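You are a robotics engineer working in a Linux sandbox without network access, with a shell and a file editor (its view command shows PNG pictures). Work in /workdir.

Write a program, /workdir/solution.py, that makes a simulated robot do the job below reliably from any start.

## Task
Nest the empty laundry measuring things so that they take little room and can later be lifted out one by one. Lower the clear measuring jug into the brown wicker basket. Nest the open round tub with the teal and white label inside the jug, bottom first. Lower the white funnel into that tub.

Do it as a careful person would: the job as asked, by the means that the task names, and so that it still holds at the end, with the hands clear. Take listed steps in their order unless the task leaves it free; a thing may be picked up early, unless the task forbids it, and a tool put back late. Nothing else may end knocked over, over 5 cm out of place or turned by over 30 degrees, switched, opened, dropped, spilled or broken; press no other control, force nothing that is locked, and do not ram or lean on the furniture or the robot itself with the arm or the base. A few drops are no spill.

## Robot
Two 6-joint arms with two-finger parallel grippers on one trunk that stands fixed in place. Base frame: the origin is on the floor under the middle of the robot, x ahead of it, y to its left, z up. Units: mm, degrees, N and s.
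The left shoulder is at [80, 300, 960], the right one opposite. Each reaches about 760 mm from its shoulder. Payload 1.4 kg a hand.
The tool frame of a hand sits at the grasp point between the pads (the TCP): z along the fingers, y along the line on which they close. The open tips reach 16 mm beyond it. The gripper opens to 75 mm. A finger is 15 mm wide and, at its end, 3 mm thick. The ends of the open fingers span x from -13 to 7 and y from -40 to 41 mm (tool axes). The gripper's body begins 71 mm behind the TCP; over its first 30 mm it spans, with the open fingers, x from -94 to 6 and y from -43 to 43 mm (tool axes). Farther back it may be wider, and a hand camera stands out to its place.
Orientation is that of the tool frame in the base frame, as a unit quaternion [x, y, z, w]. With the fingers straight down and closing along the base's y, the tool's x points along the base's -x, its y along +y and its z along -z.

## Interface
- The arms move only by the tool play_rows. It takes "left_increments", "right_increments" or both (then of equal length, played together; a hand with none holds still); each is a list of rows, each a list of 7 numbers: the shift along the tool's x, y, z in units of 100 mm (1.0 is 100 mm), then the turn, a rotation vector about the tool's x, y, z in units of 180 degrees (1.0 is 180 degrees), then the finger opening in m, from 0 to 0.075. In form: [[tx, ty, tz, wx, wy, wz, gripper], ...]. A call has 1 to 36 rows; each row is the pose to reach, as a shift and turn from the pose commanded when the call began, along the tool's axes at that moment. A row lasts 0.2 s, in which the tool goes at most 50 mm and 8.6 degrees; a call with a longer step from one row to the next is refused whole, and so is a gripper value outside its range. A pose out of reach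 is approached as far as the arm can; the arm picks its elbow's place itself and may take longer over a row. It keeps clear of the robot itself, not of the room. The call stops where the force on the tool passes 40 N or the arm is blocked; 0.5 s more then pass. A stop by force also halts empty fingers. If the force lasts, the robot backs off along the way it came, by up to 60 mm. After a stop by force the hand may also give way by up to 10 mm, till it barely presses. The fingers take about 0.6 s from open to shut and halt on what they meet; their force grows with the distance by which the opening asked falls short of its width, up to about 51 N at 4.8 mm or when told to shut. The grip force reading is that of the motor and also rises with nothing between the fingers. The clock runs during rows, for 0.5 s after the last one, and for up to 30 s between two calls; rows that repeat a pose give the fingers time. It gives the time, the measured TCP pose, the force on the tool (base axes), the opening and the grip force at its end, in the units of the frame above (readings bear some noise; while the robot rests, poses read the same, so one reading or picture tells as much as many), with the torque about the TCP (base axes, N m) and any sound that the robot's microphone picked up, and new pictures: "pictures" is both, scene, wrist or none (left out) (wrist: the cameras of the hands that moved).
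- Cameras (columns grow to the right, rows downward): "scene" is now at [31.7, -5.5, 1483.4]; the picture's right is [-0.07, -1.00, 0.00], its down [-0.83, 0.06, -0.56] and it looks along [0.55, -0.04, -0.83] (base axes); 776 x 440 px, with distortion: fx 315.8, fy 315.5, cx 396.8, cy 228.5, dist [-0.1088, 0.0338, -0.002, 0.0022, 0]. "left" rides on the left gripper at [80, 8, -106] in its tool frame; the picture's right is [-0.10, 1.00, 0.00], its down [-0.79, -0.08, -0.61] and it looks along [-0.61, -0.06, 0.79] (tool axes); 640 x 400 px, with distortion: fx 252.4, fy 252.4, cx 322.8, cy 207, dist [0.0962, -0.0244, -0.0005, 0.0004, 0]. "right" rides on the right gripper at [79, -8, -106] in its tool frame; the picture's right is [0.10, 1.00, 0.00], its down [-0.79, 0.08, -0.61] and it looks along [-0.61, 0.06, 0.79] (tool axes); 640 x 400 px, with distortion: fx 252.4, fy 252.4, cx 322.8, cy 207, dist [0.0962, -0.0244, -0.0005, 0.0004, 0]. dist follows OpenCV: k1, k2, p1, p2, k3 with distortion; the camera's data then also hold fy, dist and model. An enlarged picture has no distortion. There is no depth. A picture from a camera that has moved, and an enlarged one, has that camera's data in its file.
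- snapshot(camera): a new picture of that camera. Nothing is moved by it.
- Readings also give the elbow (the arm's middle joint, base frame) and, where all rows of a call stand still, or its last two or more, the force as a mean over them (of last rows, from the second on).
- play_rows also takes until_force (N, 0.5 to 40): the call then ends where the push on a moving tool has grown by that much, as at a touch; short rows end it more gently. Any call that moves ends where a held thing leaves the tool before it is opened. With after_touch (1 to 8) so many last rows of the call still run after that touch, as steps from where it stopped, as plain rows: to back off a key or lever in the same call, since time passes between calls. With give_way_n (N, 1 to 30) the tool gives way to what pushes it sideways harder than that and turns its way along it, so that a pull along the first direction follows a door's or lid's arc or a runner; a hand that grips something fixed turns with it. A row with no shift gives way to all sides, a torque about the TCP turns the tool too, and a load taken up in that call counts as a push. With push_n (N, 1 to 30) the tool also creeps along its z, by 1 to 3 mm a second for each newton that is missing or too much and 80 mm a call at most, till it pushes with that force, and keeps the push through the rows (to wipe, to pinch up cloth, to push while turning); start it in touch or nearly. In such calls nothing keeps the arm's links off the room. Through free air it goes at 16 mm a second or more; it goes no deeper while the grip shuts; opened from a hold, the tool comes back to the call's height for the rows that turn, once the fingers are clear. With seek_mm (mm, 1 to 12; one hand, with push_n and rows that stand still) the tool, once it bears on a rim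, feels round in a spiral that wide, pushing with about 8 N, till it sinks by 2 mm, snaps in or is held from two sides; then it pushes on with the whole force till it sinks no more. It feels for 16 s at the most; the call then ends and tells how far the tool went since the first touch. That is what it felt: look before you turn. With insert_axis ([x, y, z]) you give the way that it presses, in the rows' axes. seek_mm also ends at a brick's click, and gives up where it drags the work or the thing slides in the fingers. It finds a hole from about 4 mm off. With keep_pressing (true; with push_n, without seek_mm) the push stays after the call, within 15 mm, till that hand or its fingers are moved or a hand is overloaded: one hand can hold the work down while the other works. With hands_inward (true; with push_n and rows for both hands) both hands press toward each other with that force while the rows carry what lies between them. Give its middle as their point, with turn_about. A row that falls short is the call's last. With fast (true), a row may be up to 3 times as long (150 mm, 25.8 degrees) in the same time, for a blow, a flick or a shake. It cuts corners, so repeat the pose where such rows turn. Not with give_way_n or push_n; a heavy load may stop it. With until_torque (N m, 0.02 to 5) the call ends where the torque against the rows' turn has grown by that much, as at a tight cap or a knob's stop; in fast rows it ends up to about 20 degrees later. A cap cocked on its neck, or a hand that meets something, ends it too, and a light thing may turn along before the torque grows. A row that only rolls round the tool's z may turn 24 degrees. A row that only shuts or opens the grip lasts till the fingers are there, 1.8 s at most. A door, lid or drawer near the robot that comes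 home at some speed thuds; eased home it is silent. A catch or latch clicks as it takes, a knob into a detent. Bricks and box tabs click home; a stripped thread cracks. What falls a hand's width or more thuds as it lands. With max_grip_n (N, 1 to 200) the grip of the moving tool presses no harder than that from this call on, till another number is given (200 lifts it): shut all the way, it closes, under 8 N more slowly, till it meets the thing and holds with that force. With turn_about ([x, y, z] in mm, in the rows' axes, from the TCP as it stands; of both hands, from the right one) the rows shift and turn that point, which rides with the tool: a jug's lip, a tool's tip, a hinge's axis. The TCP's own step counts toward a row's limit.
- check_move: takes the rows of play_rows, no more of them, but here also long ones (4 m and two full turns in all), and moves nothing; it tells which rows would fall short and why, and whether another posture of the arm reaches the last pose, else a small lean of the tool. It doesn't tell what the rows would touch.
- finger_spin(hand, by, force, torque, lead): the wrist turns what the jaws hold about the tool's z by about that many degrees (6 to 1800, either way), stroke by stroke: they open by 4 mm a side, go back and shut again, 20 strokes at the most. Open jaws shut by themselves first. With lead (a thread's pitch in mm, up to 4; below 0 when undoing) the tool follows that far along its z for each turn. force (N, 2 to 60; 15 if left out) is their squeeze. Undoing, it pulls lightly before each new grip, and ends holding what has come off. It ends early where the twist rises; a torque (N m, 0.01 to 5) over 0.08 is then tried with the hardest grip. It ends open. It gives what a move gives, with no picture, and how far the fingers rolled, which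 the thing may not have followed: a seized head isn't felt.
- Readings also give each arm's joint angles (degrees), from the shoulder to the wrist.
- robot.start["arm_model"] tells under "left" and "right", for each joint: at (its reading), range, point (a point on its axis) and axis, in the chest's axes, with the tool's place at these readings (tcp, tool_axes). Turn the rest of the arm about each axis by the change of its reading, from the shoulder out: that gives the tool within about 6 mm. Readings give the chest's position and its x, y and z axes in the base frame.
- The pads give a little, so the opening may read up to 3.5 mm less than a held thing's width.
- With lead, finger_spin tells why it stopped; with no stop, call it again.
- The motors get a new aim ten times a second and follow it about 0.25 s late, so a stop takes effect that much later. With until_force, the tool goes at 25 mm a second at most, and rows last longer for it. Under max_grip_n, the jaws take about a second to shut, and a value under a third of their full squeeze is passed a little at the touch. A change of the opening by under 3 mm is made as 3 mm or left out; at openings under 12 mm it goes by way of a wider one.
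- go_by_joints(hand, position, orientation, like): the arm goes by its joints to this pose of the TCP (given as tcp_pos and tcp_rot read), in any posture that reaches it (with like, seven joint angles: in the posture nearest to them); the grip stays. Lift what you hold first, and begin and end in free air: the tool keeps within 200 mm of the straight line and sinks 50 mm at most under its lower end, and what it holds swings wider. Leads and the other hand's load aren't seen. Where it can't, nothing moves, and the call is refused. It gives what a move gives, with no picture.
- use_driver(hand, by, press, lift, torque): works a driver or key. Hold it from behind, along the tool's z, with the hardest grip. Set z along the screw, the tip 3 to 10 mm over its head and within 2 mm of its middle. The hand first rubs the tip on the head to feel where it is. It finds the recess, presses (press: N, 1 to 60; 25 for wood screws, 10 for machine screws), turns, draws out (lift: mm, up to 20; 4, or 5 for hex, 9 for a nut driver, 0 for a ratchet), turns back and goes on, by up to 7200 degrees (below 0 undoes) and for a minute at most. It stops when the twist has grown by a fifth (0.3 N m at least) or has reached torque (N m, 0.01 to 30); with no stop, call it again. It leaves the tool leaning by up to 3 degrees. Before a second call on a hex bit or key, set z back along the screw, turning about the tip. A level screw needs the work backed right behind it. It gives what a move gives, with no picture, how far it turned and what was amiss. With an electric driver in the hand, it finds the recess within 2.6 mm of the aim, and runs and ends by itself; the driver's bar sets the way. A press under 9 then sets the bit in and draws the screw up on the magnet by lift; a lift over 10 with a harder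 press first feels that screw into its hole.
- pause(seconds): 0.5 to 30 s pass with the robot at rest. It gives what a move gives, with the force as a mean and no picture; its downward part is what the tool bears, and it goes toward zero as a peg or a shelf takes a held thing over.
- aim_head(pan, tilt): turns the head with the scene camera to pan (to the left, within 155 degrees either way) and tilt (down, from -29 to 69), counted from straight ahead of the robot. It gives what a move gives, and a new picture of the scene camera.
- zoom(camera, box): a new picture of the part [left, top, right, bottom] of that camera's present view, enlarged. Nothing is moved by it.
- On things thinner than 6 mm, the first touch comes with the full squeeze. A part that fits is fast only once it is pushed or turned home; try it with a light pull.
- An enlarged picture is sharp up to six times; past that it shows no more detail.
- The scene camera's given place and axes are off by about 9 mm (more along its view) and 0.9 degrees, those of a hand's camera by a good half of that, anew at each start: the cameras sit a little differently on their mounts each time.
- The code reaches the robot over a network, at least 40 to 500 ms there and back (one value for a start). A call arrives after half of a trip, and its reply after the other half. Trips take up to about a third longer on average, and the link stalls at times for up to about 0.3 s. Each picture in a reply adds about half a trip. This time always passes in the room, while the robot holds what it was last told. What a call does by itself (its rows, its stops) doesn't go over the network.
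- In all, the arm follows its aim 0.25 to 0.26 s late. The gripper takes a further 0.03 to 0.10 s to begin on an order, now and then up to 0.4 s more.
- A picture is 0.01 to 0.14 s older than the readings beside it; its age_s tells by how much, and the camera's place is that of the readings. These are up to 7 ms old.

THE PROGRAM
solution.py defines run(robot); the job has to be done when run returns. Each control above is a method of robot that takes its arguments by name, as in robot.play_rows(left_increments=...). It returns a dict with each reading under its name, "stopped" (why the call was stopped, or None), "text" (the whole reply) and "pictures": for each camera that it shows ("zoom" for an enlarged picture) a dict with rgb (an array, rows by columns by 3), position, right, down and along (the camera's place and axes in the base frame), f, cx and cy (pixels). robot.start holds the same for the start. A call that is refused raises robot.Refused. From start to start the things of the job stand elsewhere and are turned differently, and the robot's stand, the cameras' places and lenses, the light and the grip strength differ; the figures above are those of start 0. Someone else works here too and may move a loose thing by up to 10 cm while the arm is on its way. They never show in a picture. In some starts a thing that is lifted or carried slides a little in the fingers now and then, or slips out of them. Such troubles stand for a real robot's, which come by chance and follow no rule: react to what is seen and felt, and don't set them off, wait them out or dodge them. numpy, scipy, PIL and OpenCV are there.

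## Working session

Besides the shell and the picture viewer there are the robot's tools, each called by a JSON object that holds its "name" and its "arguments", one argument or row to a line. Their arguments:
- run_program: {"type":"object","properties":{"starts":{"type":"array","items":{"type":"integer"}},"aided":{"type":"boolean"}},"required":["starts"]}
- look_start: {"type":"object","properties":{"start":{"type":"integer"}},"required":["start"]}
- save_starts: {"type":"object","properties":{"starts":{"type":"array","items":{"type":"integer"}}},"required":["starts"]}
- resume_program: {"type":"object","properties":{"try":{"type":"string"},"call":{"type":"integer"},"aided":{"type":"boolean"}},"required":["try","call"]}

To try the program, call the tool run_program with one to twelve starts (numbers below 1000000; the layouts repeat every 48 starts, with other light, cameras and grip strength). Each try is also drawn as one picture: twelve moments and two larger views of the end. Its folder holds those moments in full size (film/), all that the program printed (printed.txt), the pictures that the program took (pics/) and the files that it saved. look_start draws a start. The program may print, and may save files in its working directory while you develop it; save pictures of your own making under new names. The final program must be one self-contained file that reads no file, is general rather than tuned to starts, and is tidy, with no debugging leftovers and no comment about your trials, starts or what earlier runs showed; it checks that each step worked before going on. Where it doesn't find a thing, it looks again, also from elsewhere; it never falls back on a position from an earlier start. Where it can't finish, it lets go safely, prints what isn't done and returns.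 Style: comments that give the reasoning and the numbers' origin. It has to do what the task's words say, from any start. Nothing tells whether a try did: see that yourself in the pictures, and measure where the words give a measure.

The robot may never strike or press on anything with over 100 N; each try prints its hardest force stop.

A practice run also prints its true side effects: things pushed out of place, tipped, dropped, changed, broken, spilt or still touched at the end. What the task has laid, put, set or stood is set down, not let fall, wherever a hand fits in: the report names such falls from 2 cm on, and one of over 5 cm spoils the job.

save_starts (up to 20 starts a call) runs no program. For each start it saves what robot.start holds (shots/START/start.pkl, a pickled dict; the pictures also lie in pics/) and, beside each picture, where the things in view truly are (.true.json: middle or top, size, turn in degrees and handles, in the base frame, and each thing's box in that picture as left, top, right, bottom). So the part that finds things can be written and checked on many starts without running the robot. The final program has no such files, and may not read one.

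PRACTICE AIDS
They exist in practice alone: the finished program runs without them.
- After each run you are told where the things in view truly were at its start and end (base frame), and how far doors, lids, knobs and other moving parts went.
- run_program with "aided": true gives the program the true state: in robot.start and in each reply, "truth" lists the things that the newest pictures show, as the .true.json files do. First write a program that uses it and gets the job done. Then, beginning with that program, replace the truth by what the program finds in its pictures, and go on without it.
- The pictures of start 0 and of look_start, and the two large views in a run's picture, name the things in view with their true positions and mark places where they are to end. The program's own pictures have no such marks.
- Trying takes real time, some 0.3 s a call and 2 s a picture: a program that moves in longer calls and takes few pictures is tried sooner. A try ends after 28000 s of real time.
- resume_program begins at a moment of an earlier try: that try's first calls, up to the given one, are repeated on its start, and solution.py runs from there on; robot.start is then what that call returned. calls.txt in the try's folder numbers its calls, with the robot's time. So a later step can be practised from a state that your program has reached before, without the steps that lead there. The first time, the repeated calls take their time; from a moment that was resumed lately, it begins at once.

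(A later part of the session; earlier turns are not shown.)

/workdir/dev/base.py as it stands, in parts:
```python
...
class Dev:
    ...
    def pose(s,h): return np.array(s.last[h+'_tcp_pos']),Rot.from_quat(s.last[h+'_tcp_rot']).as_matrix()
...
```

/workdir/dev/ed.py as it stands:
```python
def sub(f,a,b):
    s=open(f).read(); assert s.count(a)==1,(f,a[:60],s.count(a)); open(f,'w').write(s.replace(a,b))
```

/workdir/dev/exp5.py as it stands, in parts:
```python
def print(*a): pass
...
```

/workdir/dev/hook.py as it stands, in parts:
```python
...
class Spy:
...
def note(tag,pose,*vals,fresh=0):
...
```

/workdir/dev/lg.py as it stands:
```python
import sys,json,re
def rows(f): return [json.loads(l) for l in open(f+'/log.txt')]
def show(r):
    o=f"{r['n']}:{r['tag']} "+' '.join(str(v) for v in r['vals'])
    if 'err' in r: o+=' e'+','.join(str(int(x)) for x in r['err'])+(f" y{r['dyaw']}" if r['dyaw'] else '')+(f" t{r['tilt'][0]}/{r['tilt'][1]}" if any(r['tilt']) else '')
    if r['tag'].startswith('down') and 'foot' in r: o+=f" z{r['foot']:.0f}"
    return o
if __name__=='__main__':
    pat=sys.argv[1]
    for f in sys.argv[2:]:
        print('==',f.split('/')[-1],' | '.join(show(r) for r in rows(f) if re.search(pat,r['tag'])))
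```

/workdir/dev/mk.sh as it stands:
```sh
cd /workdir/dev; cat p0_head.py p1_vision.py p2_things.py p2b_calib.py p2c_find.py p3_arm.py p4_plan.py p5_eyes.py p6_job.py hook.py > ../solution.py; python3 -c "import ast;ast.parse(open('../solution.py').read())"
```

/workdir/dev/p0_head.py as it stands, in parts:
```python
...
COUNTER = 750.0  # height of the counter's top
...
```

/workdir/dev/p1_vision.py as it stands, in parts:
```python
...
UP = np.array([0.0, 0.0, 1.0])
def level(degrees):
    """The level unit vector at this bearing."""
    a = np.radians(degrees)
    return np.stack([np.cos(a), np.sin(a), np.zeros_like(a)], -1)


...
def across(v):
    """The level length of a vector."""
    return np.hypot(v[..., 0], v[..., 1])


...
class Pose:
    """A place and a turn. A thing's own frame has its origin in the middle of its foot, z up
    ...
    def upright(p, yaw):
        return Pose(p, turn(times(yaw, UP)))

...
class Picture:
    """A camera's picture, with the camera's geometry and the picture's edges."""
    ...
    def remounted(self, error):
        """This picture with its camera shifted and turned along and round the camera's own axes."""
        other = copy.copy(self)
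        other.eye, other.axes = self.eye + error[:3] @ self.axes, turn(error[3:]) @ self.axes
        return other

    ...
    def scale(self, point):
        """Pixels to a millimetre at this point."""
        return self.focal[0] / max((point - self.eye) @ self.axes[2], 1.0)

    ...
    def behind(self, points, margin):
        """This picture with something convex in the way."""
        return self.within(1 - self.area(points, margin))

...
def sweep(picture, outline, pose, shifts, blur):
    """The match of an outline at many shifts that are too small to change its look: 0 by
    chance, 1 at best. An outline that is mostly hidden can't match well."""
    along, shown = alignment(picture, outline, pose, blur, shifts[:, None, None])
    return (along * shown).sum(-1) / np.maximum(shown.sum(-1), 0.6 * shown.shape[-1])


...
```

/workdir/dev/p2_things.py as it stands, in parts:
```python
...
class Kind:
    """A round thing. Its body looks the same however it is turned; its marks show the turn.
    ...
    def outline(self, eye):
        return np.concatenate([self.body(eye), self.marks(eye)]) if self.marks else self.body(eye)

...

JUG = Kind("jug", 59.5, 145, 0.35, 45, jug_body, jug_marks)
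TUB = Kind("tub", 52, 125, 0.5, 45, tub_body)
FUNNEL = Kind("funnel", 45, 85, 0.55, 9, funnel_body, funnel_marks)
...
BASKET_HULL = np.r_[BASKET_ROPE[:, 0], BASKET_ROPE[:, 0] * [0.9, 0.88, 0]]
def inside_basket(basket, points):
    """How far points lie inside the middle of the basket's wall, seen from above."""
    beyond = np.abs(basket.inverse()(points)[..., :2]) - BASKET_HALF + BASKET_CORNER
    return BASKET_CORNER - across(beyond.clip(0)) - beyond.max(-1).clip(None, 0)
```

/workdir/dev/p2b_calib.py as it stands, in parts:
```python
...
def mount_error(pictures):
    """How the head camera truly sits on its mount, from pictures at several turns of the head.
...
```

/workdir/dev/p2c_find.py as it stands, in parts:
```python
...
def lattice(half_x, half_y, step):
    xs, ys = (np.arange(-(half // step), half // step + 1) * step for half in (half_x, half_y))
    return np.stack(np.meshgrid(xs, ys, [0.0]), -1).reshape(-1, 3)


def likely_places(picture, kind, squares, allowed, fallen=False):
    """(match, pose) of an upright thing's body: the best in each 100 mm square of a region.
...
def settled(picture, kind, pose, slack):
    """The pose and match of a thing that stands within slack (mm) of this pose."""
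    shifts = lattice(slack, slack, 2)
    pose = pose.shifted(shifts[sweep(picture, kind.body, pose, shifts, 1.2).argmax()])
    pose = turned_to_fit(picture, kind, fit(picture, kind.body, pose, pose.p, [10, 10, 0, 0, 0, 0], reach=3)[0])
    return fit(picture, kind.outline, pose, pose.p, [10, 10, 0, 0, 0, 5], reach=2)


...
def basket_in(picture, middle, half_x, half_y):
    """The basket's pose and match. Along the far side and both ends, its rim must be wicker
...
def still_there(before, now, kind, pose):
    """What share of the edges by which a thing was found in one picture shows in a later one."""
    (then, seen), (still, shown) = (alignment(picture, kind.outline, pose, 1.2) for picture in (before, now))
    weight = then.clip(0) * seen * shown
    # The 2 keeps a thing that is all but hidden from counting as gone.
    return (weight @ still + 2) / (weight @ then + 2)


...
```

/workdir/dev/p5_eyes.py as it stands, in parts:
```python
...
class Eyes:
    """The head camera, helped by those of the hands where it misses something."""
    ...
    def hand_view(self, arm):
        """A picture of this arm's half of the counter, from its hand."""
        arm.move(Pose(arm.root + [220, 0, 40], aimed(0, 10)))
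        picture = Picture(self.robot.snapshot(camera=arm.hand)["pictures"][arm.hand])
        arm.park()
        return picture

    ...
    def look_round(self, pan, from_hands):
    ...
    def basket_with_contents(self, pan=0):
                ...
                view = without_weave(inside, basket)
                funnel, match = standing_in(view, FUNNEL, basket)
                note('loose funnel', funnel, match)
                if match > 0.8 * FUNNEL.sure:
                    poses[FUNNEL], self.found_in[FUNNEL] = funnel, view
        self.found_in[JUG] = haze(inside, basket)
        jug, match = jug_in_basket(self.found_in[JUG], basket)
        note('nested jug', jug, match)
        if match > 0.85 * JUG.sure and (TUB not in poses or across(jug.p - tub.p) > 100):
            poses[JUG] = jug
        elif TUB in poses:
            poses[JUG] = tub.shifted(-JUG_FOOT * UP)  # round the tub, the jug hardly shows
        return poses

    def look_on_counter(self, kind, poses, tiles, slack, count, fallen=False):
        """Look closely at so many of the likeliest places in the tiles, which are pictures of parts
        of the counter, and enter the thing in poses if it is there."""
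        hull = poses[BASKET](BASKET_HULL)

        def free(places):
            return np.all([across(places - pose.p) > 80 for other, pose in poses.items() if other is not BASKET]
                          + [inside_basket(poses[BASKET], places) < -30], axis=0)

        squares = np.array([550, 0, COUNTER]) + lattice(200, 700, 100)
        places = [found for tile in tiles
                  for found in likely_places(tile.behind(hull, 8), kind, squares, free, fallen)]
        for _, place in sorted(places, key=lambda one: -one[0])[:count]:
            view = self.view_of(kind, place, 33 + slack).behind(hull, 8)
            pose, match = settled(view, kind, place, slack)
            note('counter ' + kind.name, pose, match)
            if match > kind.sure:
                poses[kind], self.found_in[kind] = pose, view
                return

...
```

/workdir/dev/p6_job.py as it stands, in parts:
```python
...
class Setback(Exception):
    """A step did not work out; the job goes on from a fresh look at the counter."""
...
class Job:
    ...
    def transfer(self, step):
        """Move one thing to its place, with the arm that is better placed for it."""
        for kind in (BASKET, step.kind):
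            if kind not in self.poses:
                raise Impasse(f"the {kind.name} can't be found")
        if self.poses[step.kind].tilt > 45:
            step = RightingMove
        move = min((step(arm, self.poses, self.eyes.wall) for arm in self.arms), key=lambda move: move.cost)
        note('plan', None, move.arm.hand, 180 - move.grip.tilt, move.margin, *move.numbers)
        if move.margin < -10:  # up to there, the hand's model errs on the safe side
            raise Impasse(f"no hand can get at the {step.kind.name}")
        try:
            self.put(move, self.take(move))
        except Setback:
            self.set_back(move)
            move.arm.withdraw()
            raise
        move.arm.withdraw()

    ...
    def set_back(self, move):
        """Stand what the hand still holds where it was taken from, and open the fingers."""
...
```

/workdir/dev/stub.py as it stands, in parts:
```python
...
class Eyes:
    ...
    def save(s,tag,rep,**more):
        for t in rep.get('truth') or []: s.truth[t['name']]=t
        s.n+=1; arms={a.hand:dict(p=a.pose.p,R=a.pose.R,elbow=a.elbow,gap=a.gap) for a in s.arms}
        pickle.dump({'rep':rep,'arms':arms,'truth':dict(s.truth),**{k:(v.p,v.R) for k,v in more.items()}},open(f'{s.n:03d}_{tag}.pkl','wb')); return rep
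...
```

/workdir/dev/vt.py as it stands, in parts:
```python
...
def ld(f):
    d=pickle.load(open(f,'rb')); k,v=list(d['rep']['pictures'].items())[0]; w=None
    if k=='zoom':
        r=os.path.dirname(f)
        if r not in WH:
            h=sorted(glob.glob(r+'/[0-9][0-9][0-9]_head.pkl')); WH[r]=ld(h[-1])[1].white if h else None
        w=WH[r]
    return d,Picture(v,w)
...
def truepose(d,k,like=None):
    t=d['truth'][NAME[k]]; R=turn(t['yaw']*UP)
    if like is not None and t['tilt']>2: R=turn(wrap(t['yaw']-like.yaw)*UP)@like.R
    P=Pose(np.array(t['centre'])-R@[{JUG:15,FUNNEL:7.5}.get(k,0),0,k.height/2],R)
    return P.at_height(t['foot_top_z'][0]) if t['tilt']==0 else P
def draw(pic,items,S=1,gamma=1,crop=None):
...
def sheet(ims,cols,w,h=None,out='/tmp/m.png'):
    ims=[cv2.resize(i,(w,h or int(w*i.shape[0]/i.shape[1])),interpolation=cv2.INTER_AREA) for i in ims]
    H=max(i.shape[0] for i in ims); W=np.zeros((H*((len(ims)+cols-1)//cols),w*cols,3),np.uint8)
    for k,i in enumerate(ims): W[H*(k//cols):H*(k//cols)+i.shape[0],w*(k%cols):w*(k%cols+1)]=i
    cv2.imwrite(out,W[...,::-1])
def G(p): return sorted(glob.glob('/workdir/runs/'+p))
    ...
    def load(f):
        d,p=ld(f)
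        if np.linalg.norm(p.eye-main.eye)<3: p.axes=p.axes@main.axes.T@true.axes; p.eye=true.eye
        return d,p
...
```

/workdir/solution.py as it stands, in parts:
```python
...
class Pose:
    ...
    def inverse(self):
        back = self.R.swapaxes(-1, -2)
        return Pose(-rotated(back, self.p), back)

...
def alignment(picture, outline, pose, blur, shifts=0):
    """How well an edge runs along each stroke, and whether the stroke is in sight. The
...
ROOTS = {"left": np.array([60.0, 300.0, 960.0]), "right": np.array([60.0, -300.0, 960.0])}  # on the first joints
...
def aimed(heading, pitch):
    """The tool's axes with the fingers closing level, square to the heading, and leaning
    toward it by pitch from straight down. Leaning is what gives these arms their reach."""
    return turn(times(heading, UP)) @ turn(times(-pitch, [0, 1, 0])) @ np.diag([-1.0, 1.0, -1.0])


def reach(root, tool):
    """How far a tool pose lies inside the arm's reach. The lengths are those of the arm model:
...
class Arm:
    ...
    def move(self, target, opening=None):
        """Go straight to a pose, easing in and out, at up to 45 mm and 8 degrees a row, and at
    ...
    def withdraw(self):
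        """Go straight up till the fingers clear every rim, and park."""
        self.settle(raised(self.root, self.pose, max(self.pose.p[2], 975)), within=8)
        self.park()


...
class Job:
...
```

View /tmp/v.png

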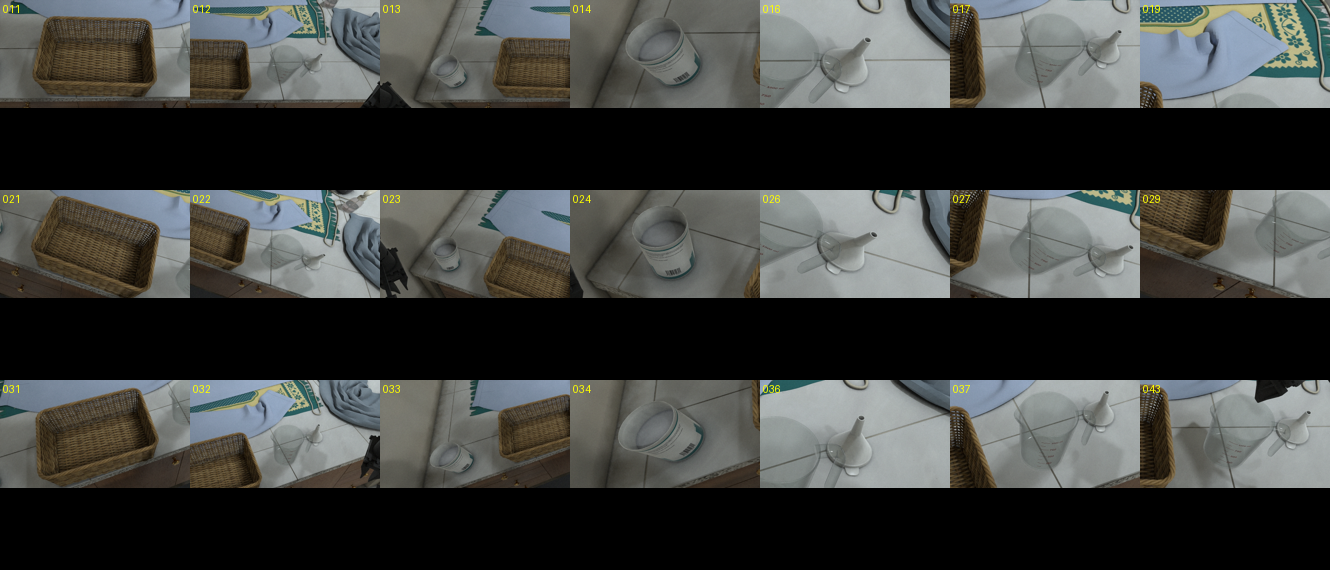

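```bash
cd /workdir/dev; cat > un.py <<'E'
"""load the pictures of unaided runs"""
from vt import *
import json
from PIL import Image
def raw(f):
    j=json.load(open(f[:-4].rstrip('.')+'.json')); j['rgb']=np.array(Image.open(f[:-4].rstrip('.')+'.png').convert('RGB')); return j
def pictures(r):
    fs=sorted(glob.glob(r+'/pics/*.png')); fs=[f for f in fs if f.endswith(('scene.png','zoom.png'))][1:]
    heads=[Picture(raw(f)) for f in fs[:4]]; c=r+'/cal.npy'
    if not os.path.exists(c): np.save(c,mount_error(heads))
    e=np.load(c); told=heads[-1]
    for f in fs[4:]:
        n=os.path.basename(f)[:-4]
        if n.endswith('scene'): told=Picture(raw(f)); yield n,told.remounted(e)
        else:
            true=told.remounted(e); p=Picture(raw(f),told.white); p.eye,p.axes=true.eye,p.axes@told.axes.T@true.axes; yield n,p
E
cat > t35.py <<'E'
from un import *
P=dict(pictures('/workdir/runs/056_start278050'))
true=Pose.upright(np.array([429,-312,750.])-15*level(-107),-107); ims=[]
for n in ('017_zoom','027_zoom','037_zoom','043_zoom'):
    p=P[n]; pose,m=settled(p,JUG,true,12)
    print(n,round(m,3),(pose.p-true.p).round(1),round(float(pose.yaw)),'body',sweep(p,JUG.body,pose,np.zeros((1,3)),0.7).round(2),'marks',sweep(p,JUG.marks,pose,np.zeros((1,3)),0.7).round(2),'blur',[sweep(p,JUG.outline,pose,np.zeros((1,3)),b).round(2)[0] for b in (1,1.4,2,2.8)],p.rgb.shape,p.scale(pose.p).round(2))
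    ims+= [draw(p,[],1,crop=(pose([0,0,72]),130)),draw(p,[(JUG.outline,pose,(255,0,0))],1,crop=(pose([0,0,72]),130))]
sheet(ims[:6],3*0+2,440)
E
python3 t35.py; python3 an.py ../runs/03[0-7]_* ../runs/04[1-9]_* 2>/dev/null | tail -1 | tr ';' '\n' | grep -E "counter|nested|unmoved|basket|loose|hole"
```

```text
017_zoom 0.319 [ 0.4 -3.7  0. ] -106 body [0.37] marks [0.23] blur [np.float64(0.37), np.float64(0.42), np.float64(0.46), np.float64(0.46)] (443, 776, 3) 1.68
027_zoom 0.336 [-1.8 -4.2  0. ] -116 body [0.41] marks [0.21] blur [np.float64(0.37), np.float64(0.42), np.float64(0.46), np.float64(0.46)] (443, 776, 3) 1.61
037_zoom 0.38 [-0.6 -3.4  0. ] -106 body [0.43] marks [0.29] blur [np.float64(0.45), np.float64(0.48), np.float64(0.47), np.float64(0.45)] (443, 776, 3) 1.74
043_zoom 0.294 [-5.4 -0.1  0. ] -116 body [0.35] marks [0.2] blur [np.float64(0.34), np.float64(0.34), np.float64(0.37), np.float64(0.37)] (443, 776, 3) 1.69
```

View /tmp/m.png

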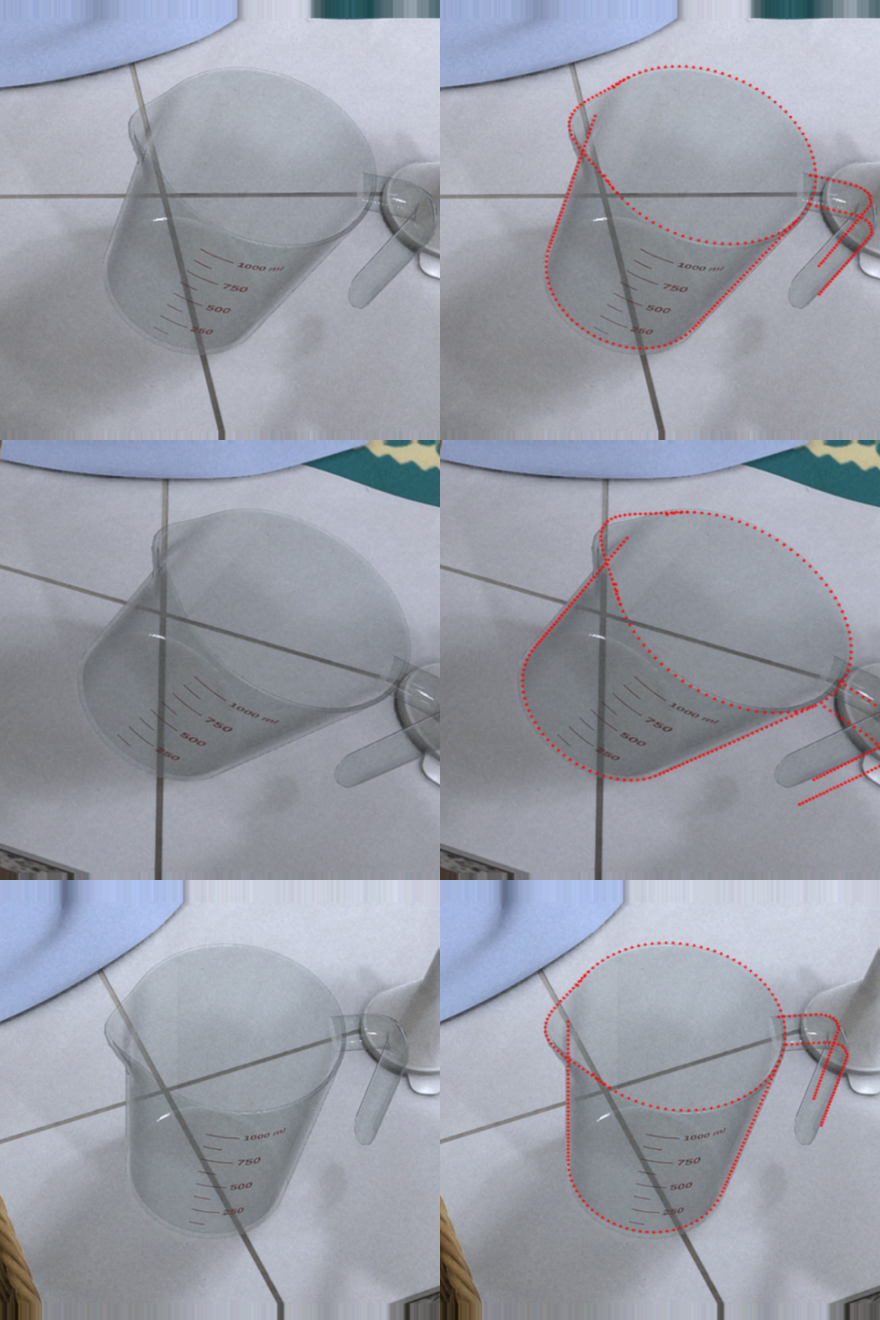

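```bash
cd /workdir/dev; nproc; cat > t36.py <<'E'
from un import *
from multiprocessing import Pool
import warnings; warnings.simplefilter('ignore')
Z=np.zeros((1,3)); BL=(0.7,1.0,1.4,2.0)
def sc(p,pose): return [sweep(p,o,pose,Z,b)[0] for o in (JUG.outline,JUG.body) for b in BL]
def centre(p,z):
    ray=np.r_[(np.array([p.width,p.height])/2-p.centre)/p.focal,1]@p.axes
    return p.eye+ray*(z-p.eye[2])/ray[2]
def one(r):
  try:
    S=[]
    for n,p in pictures(r):
        if n.endswith('scene'): S.append([])
        if S: S[-1].append(p)
    S=[s for s in S if len(s)>=6]
    s=S[0]; T=[];F=[]
    if len(s)<7: return r,T,F
    B=basket_in(s[1],centre(s[1],840)*[1,1,0]+[0,0,750]-0,40,40)[0]
    B=basket_in(s[1],B.p,24,24)[0] if 0 else basket_in(s[1],basket_in(s[0],np.array([550,0,COUNTER]),180,500)[0].p,24,24)[0]
    hull=B(BASKET_HULL); v=s[6].behind(hull,8); c=centre(v,822.5)-72.5*UP
    pose,m=settled(v,JUG,Pose.upright(c,0),12); T.append(sc(v,pose))
    tub=centre(s[4],812.5); fun=centre(s[5],792.5)
    for v in (s[2],s[5],s[6]):
        v=v.behind(hull,8)
        free=lambda q:(across(q-tub)>80)&(across(q-fun)>80)&(across(q-pose.p)>70)&(inside_basket(B,q)<-30)
        for _,pl in likely_places(v,JUG,np.array([550,0,COUNTER])+lattice(200,700,100),free)[:1]:
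            F.append(sc(v,settled(v,JUG,pl,12)[0]))
    return r,T,F
  except Exception as e: return r,[],[]
R=[r for r in G('0[345]*_start*') if r.split('/')[-1][:3] in ('035','036','037','038','039','040','041','042','047','052','054','055','056')]
with Pool(2) as P: out=P.map(one,R)
pickle.dump(out,open('/tmp/t36.pkl','wb'))
T=np.array([t for _,a,_ in out for t in a]); F=np.array([f for *_,b in out for f in b]); print(len(R),len(T),len(F))
np.set_printoptions(precision=2,linewidth=200)
for q in (0,2,5,10,50): print('true',q,np.percentile(T,q,axis=0))
for q in (50,90,98,100): print('false',q,np.percentile(F,q,axis=0))
print([(r[-13:],np.round(a[0][0],2)) for r,a,_ in out if a and a[0][0]<0.42])
E
time OMP_NUM_THREADS=1 python3 t36.py
```

```text
2
112 112 336
true 0 [0.32 0.35 0.4  0.43 0.41 0.45 0.5  0.52]
true 2 [0.46 0.49 0.51 0.47 0.47 0.52 0.55 0.55]
true 5 [0.47 0.52 0.53 0.51 0.52 0.58 0.6  0.59]
true 10 [0.51 0.56 0.56 0.53 0.56 0.63 0.64 0.62]
true 50 [0.65 0.66 0.64 0.61 0.72 0.73 0.72 0.69]
false 50 [0.25 0.26 0.26 0.27 0.22 0.23 0.24 0.25]
false 90 [0.31 0.33 0.34 0.35 0.29 0.31 0.32 0.32]
false 98 [0.38 0.39 0.39 0.4  0.33 0.34 0.35 0.36]
false 100 [0.39 0.42 0.46 0.48 0.35 0.39 0.41 0.4 ]
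[('6_start278050', np.float64(0.32))]
real	4m25.074s
user	8m12.315s
sys	0m14.718s
```

```bash
cd /workdir/dev; mkdir -p bak3; cp p*.py bak3/; cat > /tmp/e.py <<'E'
import sys; sys.path.insert(0,'/workdir/dev')
from ed import sub
sub('p2c_find.py','''    (then, seen), (still, shown) = (alignment(picture, kind.outline, pose, 1.2) for picture in (before, now))
''','''    outline = kind.outline(pose.inverse()(now.eye))  # the same strokes in both, even if the head has turned
    (then, seen), (still, shown) = (alignment(picture, lambda _: outline, pose, 1.2) for picture in (before, now))
''')
sub('p2_things.py','JUG = Kind("jug", 59.5, 145, 0.35,','JUG = Kind("jug", 59.5, 145, 0.42,')
sub('p5_eyes.py','if match > 0.85 * JUG.sure and','if match > 0.7 * JUG.sure and')
sub('p5_eyes.py','''            pose, match = settled(view, kind, place, slack)
''','''            pose, match = settled(view, kind, place, slack)
            if kind is JUG:  # grain drowns its fine edges, and whatever stands behind its handle drowns that
                match = sweep(view, kind.body, pose, np.zeros((1, 3)), 1.4)[0]
''')
sub('p6_job.py','''        except Setback:
            self.set_back(move)
            move.arm.withdraw()
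            raise
''','''        except Impasse:
            raise
        except Exception as why:  # whatever else has gone wrong, the hand is not left holding the thing
            self.set_back(move)
            move.arm.withdraw()
            raise Setback(why) from why
''')
E
python3 /tmp/e.py; grep -n "JUG.sure\|kind.sure" p*.py
cat > turned.py <<'E'


# ---- dev: the first looks of every survey miss something
_round=Eyes.look_round; CALLS=[]
def look_round2(self,pan,from_hands):
    skip=(1,2,3)[int(abs(SPY.start['pictures']['scene']['f'])*10)%3]
    k=((0,False),(20,False),(-20,False),(0,True)).index((pan,from_hands))
    if k<skip: return {}
    note('round',None,k)
    return _round(self,pan,from_hands)
Eyes.look_round=look_round2
E
sh mk.sh; cat turned.py >> ../solution.py
```

```text
p5_eyes.py:118:        if match > 0.7 * JUG.sure and (TUB not in poses or across(jug.p - tub.p) > 100):
p5_eyes.py:142:            if match > kind.sure:
p5_eyes.py:175:        return here > max(there, 0.8 * kind.sure)
```

{"name": "run_program", "arguments": {
  "starts": [278050,432,435,439,443,450,457,478],
  "aided": true
}}

```text
start 278050: the program ran to its end; ended at 263 s after 186 calls; force stops 0; side effects: none; picture: runs/057_start278050/film.png
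truly, at the start (base frame, mm): measuring jug middle [429.0, -312.0, 822.0], turned -107.0 degrees; wicker basket middle [419.0, 33.0, 815.0], turned 88.0 degrees; empty stain powder tub middle [406.0, 421.0, 813.0], turned -173.0 degrees; funnel middle [477.0, -476.0, 792.0], turned 157.0 degrees; top left built-in cupboard drawer middle [509.0, 313.0, 556.0], slid to 0.0 (shut 0.0, open 353.0)
truly, at the end (base frame, mm): measuring jug middle [410.0, 16.0, 830.0], turned -105.0 degrees; wicker basket middle [419.0, 33.0, 815.0], turned 88.0 degrees; empty stain powder tub middle [414.0, 31.0, 825.0], turned 132.0 degrees; funnel middle [410.0, 20.0, 820.0], turned -115.0 degrees
truly, parts that move: top left built-in cupboard drawer slides from 0 (shut) to 353 (open) mm: 0 at the start, 0 to 0 on the way, 0 at the end; work light rocker turns from -7 (shut) to 7 (open) degrees: 7 at the start, 7 to 7 on the way, 7 at the end

start 432: the program ran to its end; ended at 56 s after 28 calls; force stops 0; side effects: none; picture: runs/057_start432/film.png
truly, at the start (base frame, mm): measuring jug middle [464.0, -292.0, 822.0], turned 149.0 degrees; wicker basket middle [467.0, 22.0, 815.0], turned 96.0 degrees; empty stain powder tub middle [513.0, 313.0, 813.0], turned -12.0 degrees; funnel middle [579.0, -550.0, 792.0], turned 86.0 degrees; top left built-in cupboard drawer middle [559.0, 313.0, 556.0], slid to 0.0 (shut 0.0, open 353.0)
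truly, at the end (base frame, mm): measuring jug middle [464.0, -292.0, 822.0], turned 149.0 degrees; wicker basket middle [467.0, 22.0, 815.0], turned 96.0 degrees; empty stain powder tub middle [513.0, 313.0, 813.0], turned -12.0 degrees; funnel middle [579.0, -550.0, 792.0], turned 86.0 degrees
truly, parts that move: top left built-in cupboard drawer slides from 0 (shut) to 353 (open) mm: 0 at the start, 0 to 0 on the way, 0 at the end; work light rocker turns from -7 (shut) to 7 (open) degrees: 7 at the start, 7 to 7 on the way, 7 at the end; lower floor light rocker turns from -7 (shut) to 7 (open) degrees: 7 at the start, 7 to 7 on the way, 7 at the end
Giving up: the jug can't be found.
Not done: the jug is not seen in the basket.
Not done: the tub is not seen in the jug.
Not done: the funnel is not seen in the tub.

start 435: the program ran to its end; ended at 317 s after 189 calls; force stops 0; side effects: none; picture: runs/057_start435/film.png
truly, at the start (base frame, mm): measuring jug middle [597.0, -131.0, 822.0], turned 92.0 degrees; wicker basket middle [550.0, 200.0, 815.0], turned -90.0 degrees; empty stain powder tub middle [454.0, 466.0, 813.0], turned -92.0 degrees; funnel middle [488.0, -382.0, 792.0], turned 29.0 degrees
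truly, at the end (base frame, mm): measuring jug middle [542.0, 130.0, 830.0], turned 77.0 degrees; wicker basket middle [550.0, 200.0, 815.0], turned -90.0 degrees; empty stain powder tub middle [540.0, 115.0, 825.0], turned -123.0 degrees; funnel middle [552.0, 114.0, 820.0], turned -12.0 degrees
truly, parts that move: work light rocker turns from -7 (shut) to 7 (open) degrees: 7 at the start, 7 to 7 on the way, 7 at the end; top left built-in cupboard drawer slides from 0 (shut) to 353 (open) mm: 0 at the start, 0 to 0 on the way, 0 at the end; top right built-in cupboard drawer slides from 0 (shut) to 353 (open) mm: 0 at the start, 0 to 0 on the way, 0 at the end

start 439: the program ran to its end; ended at 125 s after 92 calls; force stops 0; side effects: none; picture: runs/057_start439/film.png
truly, at the start (base frame, mm): measuring jug middle [581.0, -282.0, 822.0], turned -163.0 degrees; wicker basket middle [505.0, 11.0, 815.0], turned 89.0 degrees; empty stain powder tub middle [538.0, 385.0, 813.0], turned 9.0 degrees; funnel middle [551.0, -573.0, 792.0], turned -70.0 degrees; top left built-in cupboard drawer middle [609.0, 313.0, 556.0], slid to 0.0 (shut 0.0, open 353.0)
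truly, at the end (base frame, mm): measuring jug middle [500.0, 53.0, 830.0], turned -121.0 degrees; wicker basket middle [505.0, 11.0, 815.0], turned 89.0 degrees; empty stain powder tub middle [538.0, 385.0, 813.0], turned 9.0 degrees; funnel middle [551.0, -573.0, 792.0], turned -70.0 degrees
truly, parts that move: top left built-in cupboard drawer slides from 0 (shut) to 353 (open) mm: 0 at the start, 0 to 0 on the way, 0 at the end; work light rocker turns from -7 (shut) to 7 (open) degrees: 7 at the start, 7 to 7 on the way, 7 at the end; lower floor light rocker turns from -7 (shut) to 7 (open) degrees: 7 at the start, 7 to 7 on the way, 7 at the end
Giving up: the tub can't be found.
Not done: the tub is not seen in the jug.
Not done: the funnel is not seen in the tub.

start 443: the program ran to its end; ended at 327 s after 201 calls; force stops 0; side effects: none; picture: runs/057_start443/film.png
truly, at the start (base frame, mm): measuring jug middle [433.0, -188.0, 822.0], turned 63.0 degrees; wicker basket middle [500.0, 150.0, 815.0], turned -90.0 degrees; empty stain powder tub middle [414.0, 546.0, 813.0], turned 139.0 degrees; funnel middle [550.0, -391.0, 792.0], turned 72.0 degrees; top left built-in cupboard drawer middle [559.0, 463.0, 556.0], slid to 0.0 (shut 0.0, open 353.0)
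truly, at the end (base frame, mm): measuring jug middle [490.0, 97.0, 830.0], turned 70.0 degrees; wicker basket middle [500.0, 150.0, 815.0], turned -90.0 degrees; empty stain powder tub middle [486.0, 84.0, 825.0], turned 78.0 degrees; funnel middle [494.0, 93.0, 820.0], turned 54.0 degrees
truly, parts that move: top left built-in cupboard drawer slides from 0 (shut) to 353 (open) mm: 0 at the start, 0 to 0 on the way, 0 at the end; work light rocker turns from -7 (shut) to 7 (open) degrees: 7 at the start, 7 to 7 on the way, 7 at the end; top right built-in cupboard drawer slides from 0 (shut) to 353 (open) mm: 0 at the start, 0 to 0 on the way, 0 at the end

start 450: the program ran to its end; ended at 345 s after 250 calls; force stops 0; side effects: none; picture: runs/057_start450/film.png
truly, at the start (base frame, mm): measuring jug middle [590.0, -187.0, 822.0], turned -17.0 degrees; wicker basket middle [635.0, 130.0, 815.0], turned -93.0 degrees; empty stain powder tub middle [577.0, 437.0, 813.0], turned 173.0 degrees; funnel middle [569.0, -471.0, 792.0], turned -54.0 degrees
truly, at the end (base frame, mm): measuring jug middle [651.0, 39.0, 830.0], turned -5.0 degrees; wicker basket middle [635.0, 130.0, 815.0], turned -93.0 degrees; empty stain powder tub middle [638.0, 40.0, 825.0], turned 174.0 degrees; funnel middle [639.0, 27.0, 821.0], turned -89.0 degrees
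truly, parts that move: work light rocker turns from -7 (shut) to 7 (open) degrees: 7 at the start, 7 to 7 on the way, 7 at the end; lower floor light rocker turns from -7 (shut) to 7 (open) degrees: 7 at the start, 7 to 7 on the way, 7 at the end; top left built-in cupboard drawer slides from 0 (shut) to 353 (open) mm: 0 at the start, 0 to 0 on the way, 0 at the end; top right built-in cupboard drawer slides from 0 (shut) to 353 (open) mm: 0 at the start, 0 to 0 on the way, 0 at the end
Looking again: the tub can't be brought to its place as it is held.

start 457: the program ran to its end; ended at 277 s after 188 calls; force stops 0; side effects: none; picture: runs/057_start457/film.png
truly, at the start (base frame, mm): measuring jug middle [359.0, -227.0, 822.0], turned -88.0 degrees; wicker basket middle [433.0, 123.0, 815.0], turned 96.0 degrees; empty stain powder tub middle [522.0, 404.0, 813.0], turned -1.0 degrees; funnel middle [503.0, -483.0, 792.0], turned 104.0 degrees; top left built-in cupboard drawer middle [509.0, 413.0, 556.0], slid to 0.0 (shut 0.0, open 353.0)
truly, at the end (base frame, mm): measuring jug middle [417.0, 81.0, 830.0], turned -110.0 degrees; wicker basket middle [433.0, 123.0, 815.0], turned 96.0 degrees; empty stain powder tub middle [423.0, 96.0, 825.0], turned -45.0 degrees; funnel middle [421.0, 83.0, 821.0], turned -105.0 degrees
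truly, parts that move: top left built-in cupboard drawer slides from 0 (shut) to 353 (open) mm: 0 at the start, 0 to 0 on the way, 0 at the end; work light rocker turns from -7 (shut) to 7 (open) degrees: 7 at the start, 7 to 7 on the way, 7 at the end; top right built-in cupboard drawer slides from 0 (shut) to 353 (open) mm: 0 at the start, 0 to 0 on the way, 0 at the end

start 478: the program ran to its end; ended at 290 s after 212 calls; force stops 0; side effects: none; picture: runs/057_start478/film.png
truly, at the start (base frame, mm): measuring jug middle [467.0, -264.0, 822.0], turned 74.0 degrees; wicker basket middle [418.0, 118.0, 815.0], turned 86.0 degrees; empty stain powder tub middle [375.0, 449.0, 813.0], turned 59.0 degrees; funnel middle [510.0, -466.0, 792.0], turned 135.0 degrees; top left built-in cupboard drawer middle [509.0, 363.0, 556.0], slid to 0.0 (shut 0.0, open 353.0)
truly, at the end (base frame, mm): measuring jug middle [413.0, 89.0, 830.0], turned 68.0 degrees; wicker basket middle [418.0, 118.0, 815.0], turned 86.0 degrees; empty stain powder tub middle [408.0, 76.0, 825.0], turned 3.0 degrees; funnel middle [406.0, 63.0, 821.0], turned -98.0 degrees
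truly, parts that move: top left built-in cupboard drawer slides from 0 (shut) to 353 (open) mm: 0 at the start, 0 to 0 on the way, 0 at the end; work light rocker turns from -7 (shut) to 7 (open) degrees: 7 at the start, 7 to 7 on the way, 7 at the end; top right built-in cupboard drawer slides from 0 (shut) to 353 (open) mm: 0 at the start, 0 to 0 on the way, 0 at the end
Looking again: the jug is no longer where it was seen.
```

```bash
cd /workdir/dev; python3 lg.py 'round|unmoved|SETB' ../runs/057_* | sed 's/ e[-0-9,]*//g; s/unmoved //g'| cut -c1-420; python3 lg.py 'round|counter|SETB' ../runs/057_start432 ../runs/057_start439;  python3 lg.py 'plan|held|expect|SETB|down|nested jug' ../runs/057_start450
```

```text
== 057_start278050 4:round 2.0 | 13:jug 0.9 y1 | 14:basket 1.0 | 16:round 2.0 | 24:tub 0.98 | 26:jug 0.91 y1 | 30:round 2.0 | 37:funnel 0.95 y1 | 39:tub 0.96 | 41:round 2.0
== 057_start432 4:round 3.0 | 20:SETBACK the jug can't be found
== 057_start435 4:round 1.0 | 13:jug 0.91 y-2 | 14:basket 0.99 y-1 | 16:round 1.0 | 24:tub 0.99 | 26:jug 0.91 y-1 | 30:round 1.0 | 37:funnel 0.96 y-1 | 39:tub 0.95 | 41:round 1.0
== 057_start439 4:round 3.0 | 18:jug 0.95 y-2 | 19:basket 0.99 | 21:round 3.0 | 31:SETBACK the tub can't be found
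== 057_start443 4:round 3.0 | 18:jug 1.04 | 19:basket 0.99 | 21:round 3.0 | 31:tub 0.98 | 33:jug 1.0 y-1 | 37:round 3.0 | 43:funnel 0.84 y-1 | 45:tub 0.94 | 47:round 3.0
== 057_start450 4:round 1.0 | 13:jug 0.87 y1 | 14:basket 1.0 y-1 | 16:round 1.0 | 24:tub 0.94 | 25:SETBACK the tub can't be brought to its place as it is held | 25:round 1.0 | 33:tub 0.94 | 35:jug 0.85 | 39:round 1.0 | 46:funnel 0.9 y1 | 48:tub 0.95 | 50:round 1.0
== 057_start457 4:round 2.0 | 13:jug 0.97 y1 | 14:basket 1.0 | 16:round 2.0 | 24:tub 0.97 | 26:jug 0.88 | 30:round 2.0 | 37:funnel 0.9 | 39:tub 0.94 | 41:round 2.0
== 057_start478 4:round 2.0 | 13:jug 0.09 y-3 | 13:SETBACK the jug is no longer where it was seen | 13:round 2.0 | 22:jug 0.94 y-2 | 23:basket 0.99 | 25:round 2.0 | 33:tub 0.94 | 35:jug 0.86 y-2 | 39:round 2.0 | 46:funnel 0.96 | 48:tub 0.97 | 50:round 2.0
== 057_start432 4:round 3.0 | 9:counter tub 0.17 e148,-646,-1 | 10:counter tub 0.85 e-1,-1,-1 | 11:counter funnel 0.34 e158,18,1 y-8 | 12:counter funnel 0.34 e158,18,0 y-9 | 13:counter funnel 0.15 e192,1012,1 y-42 | 14:counter funnel 0.33 e-7,906,0 y-172 | 15:counter funnel 0.22 e-121,788,0 y124 | 16:counter jug 0.13 e145,50,0 y-174 | 17:counter jug 0.12 e145,50,0 y-174 | 18:counter jug 0.09 e286,537,0 y-20 | 19:counter jug 0.1 e180,503,0 y71 | 20:counter jug 0.09 e285,537,0 y-21 | 20:SETBACK the jug can't be found
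== 057_start439 4:round 3.0 | 9:counter tub 0.33 e199,-619,-1 | 10:counter tub 0.09 e185,-146,0 | 11:counter tub 0.09 e185,-146,-1 | 12:counter tub 0.19 e170,-716,-1 | 13:counter tub 0.08 e202,-437,0 | 14:counter funnel 0.78 e-3,1,1 y1 | 15:counter jug 0.25 e77,-19,1 y173 | 16:counter jug 0.02 e163,558,1 y175 | 17:counter jug 0.72 e-1,-1,1 y-2 | 21:round 3.0 | 26:counter tub 0.17 e227,-716,-1 | 27:counter tub 0.1 e187,-135,-1 | 28:counter tub 0.07 e196,-120,-1 | 29:counter tub 0.08 e202,-437,0 | 30:counter tub 0.13 e103,-612,0 | 31:counter funnel 0.8 e-3,1,1 y1 | 31:SETBACK the tub can't be found
== 057_start450 6:nested jug 0.1 e28,225,8 y-54 | 12:plan right 58.25 8.42 13.23 -81.26 26.47 | 16:down jug 4.0 13.23 -81.26 26.47 3.72 e-15,3,-4 y2 t1/7 z753 | 18:nested jug 0.71 e3,0,0 | 23:plan left 52.61 -0.33 22.04 | 25:expected tub 0.0 e-17,-3,5 t0/8 | 25:held tub 0.9 e5,-1,-4 t9/8 | 25:SETBACK the tub can't be brought to its place as it is held | 27:nested jug 0.71 e3,0,0 | 32:plan left 52.66 -0.34 22.2 | 34:expected tub 0.0 e-7,-5,2 t0/1 | 34:held tub 0.87 e5,0,-4 t1/1 | 37:down tub 8.4 22.2 29.96 e1,-2,-4 t1/4 z791 | 41:nested jug 0.44 e-20,-15,0 y-127 | 45:plan right 49.32 2.66 -29.67 1.09 42.0 | 47:expected funnel 0.0 e-2,13,8 y2 t28/24 | 47:held funnel 0.78 e-1,-1,-1 t24/24 | 50:down funnel -1.54 -29.67 1.09 42.0 40.51 e-3,-2,-3 t22/21 z806 | 52:nested jug 0.39 e-26,-3,0 y-163
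```

```bash
cd /workdir/dev; cat > t37.py <<'E'
from vt import *
ims=[]
for r in ('057_start432','057_start439','057_start443'):
    for f in G(r+'/*_snapshot.pkl')[:2]:
        d,p=ld(f); ims.append(draw(p,[(k.outline,truepose(d,k),(255,0,0)) for k in (JUG,TUB,FUNNEL)],1))
sheet(ims,2,600)
E
python3 t37.py
```

```text
(no output)
```

View /tmp/m.png

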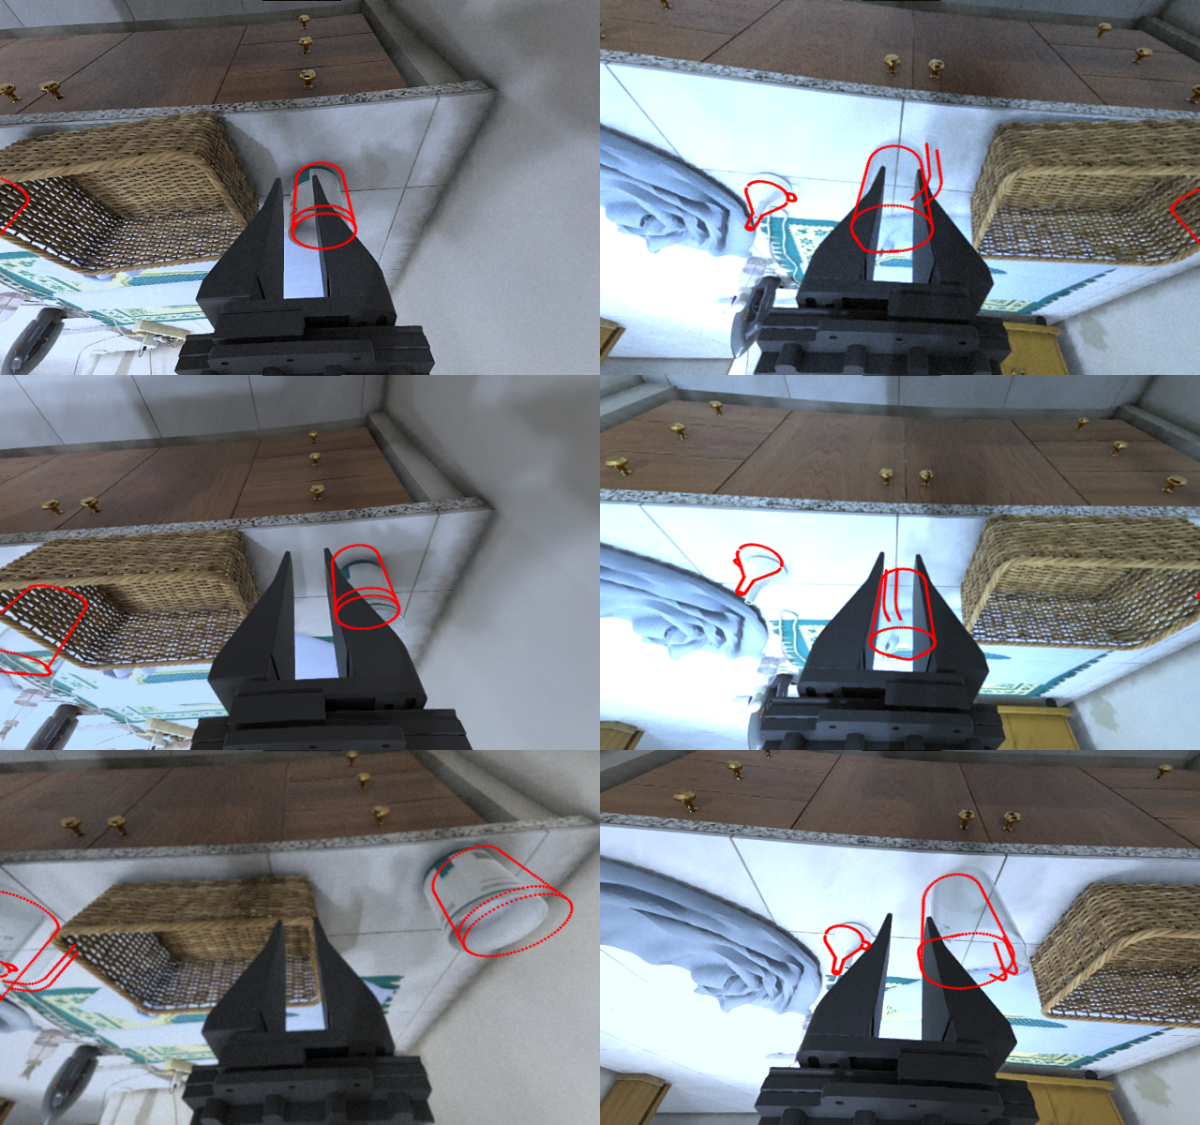

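```bash
cd /workdir/dev; cat > /tmp/e.py <<'E'
import sys; sys.path.insert(0,'/workdir/dev')
from ed import sub
sub('p5_eyes.py','''        """A picture of this arm's half of the counter, from its hand."""
        arm.move(Pose(arm.root + [220, 0, 40], aimed(0, 10)))
''','''        """A picture of this arm's half of the counter, from its hand. The hand is held so high,
        and leans so far, that the counter shows past the fingertips."""
        arm.move(Pose(arm.root + [200, 0, 140], aimed(0, 25)))
''')
E
python3 /tmp/e.py; python3 -c "
from vt import *
for p in ([200,0,140],[220,0,40]):
  for a in (10,25): print(p,a,reach(ROOTS['left'],Pose(ROOTS['left']+p,aimed(0,a))))"
cat > hands.py <<'E'


# ---- dev: only look from the hands
def run(robot):
    global SPY
    SPY=Spy(robot); job=Job(SPY); print(sorted(k.name for k in job.eyes.look_round(0,True)))
E
sh mk.sh; cat hands.py >> ../solution.py
```

```text
[200, 0, 140] 10 -30.321579092175853
[200, 0, 140] 25 21.45856709312602
[220, 0, 40] 10 63.805801986991355
[220, 0, 40] 25 112.81341566459218
```

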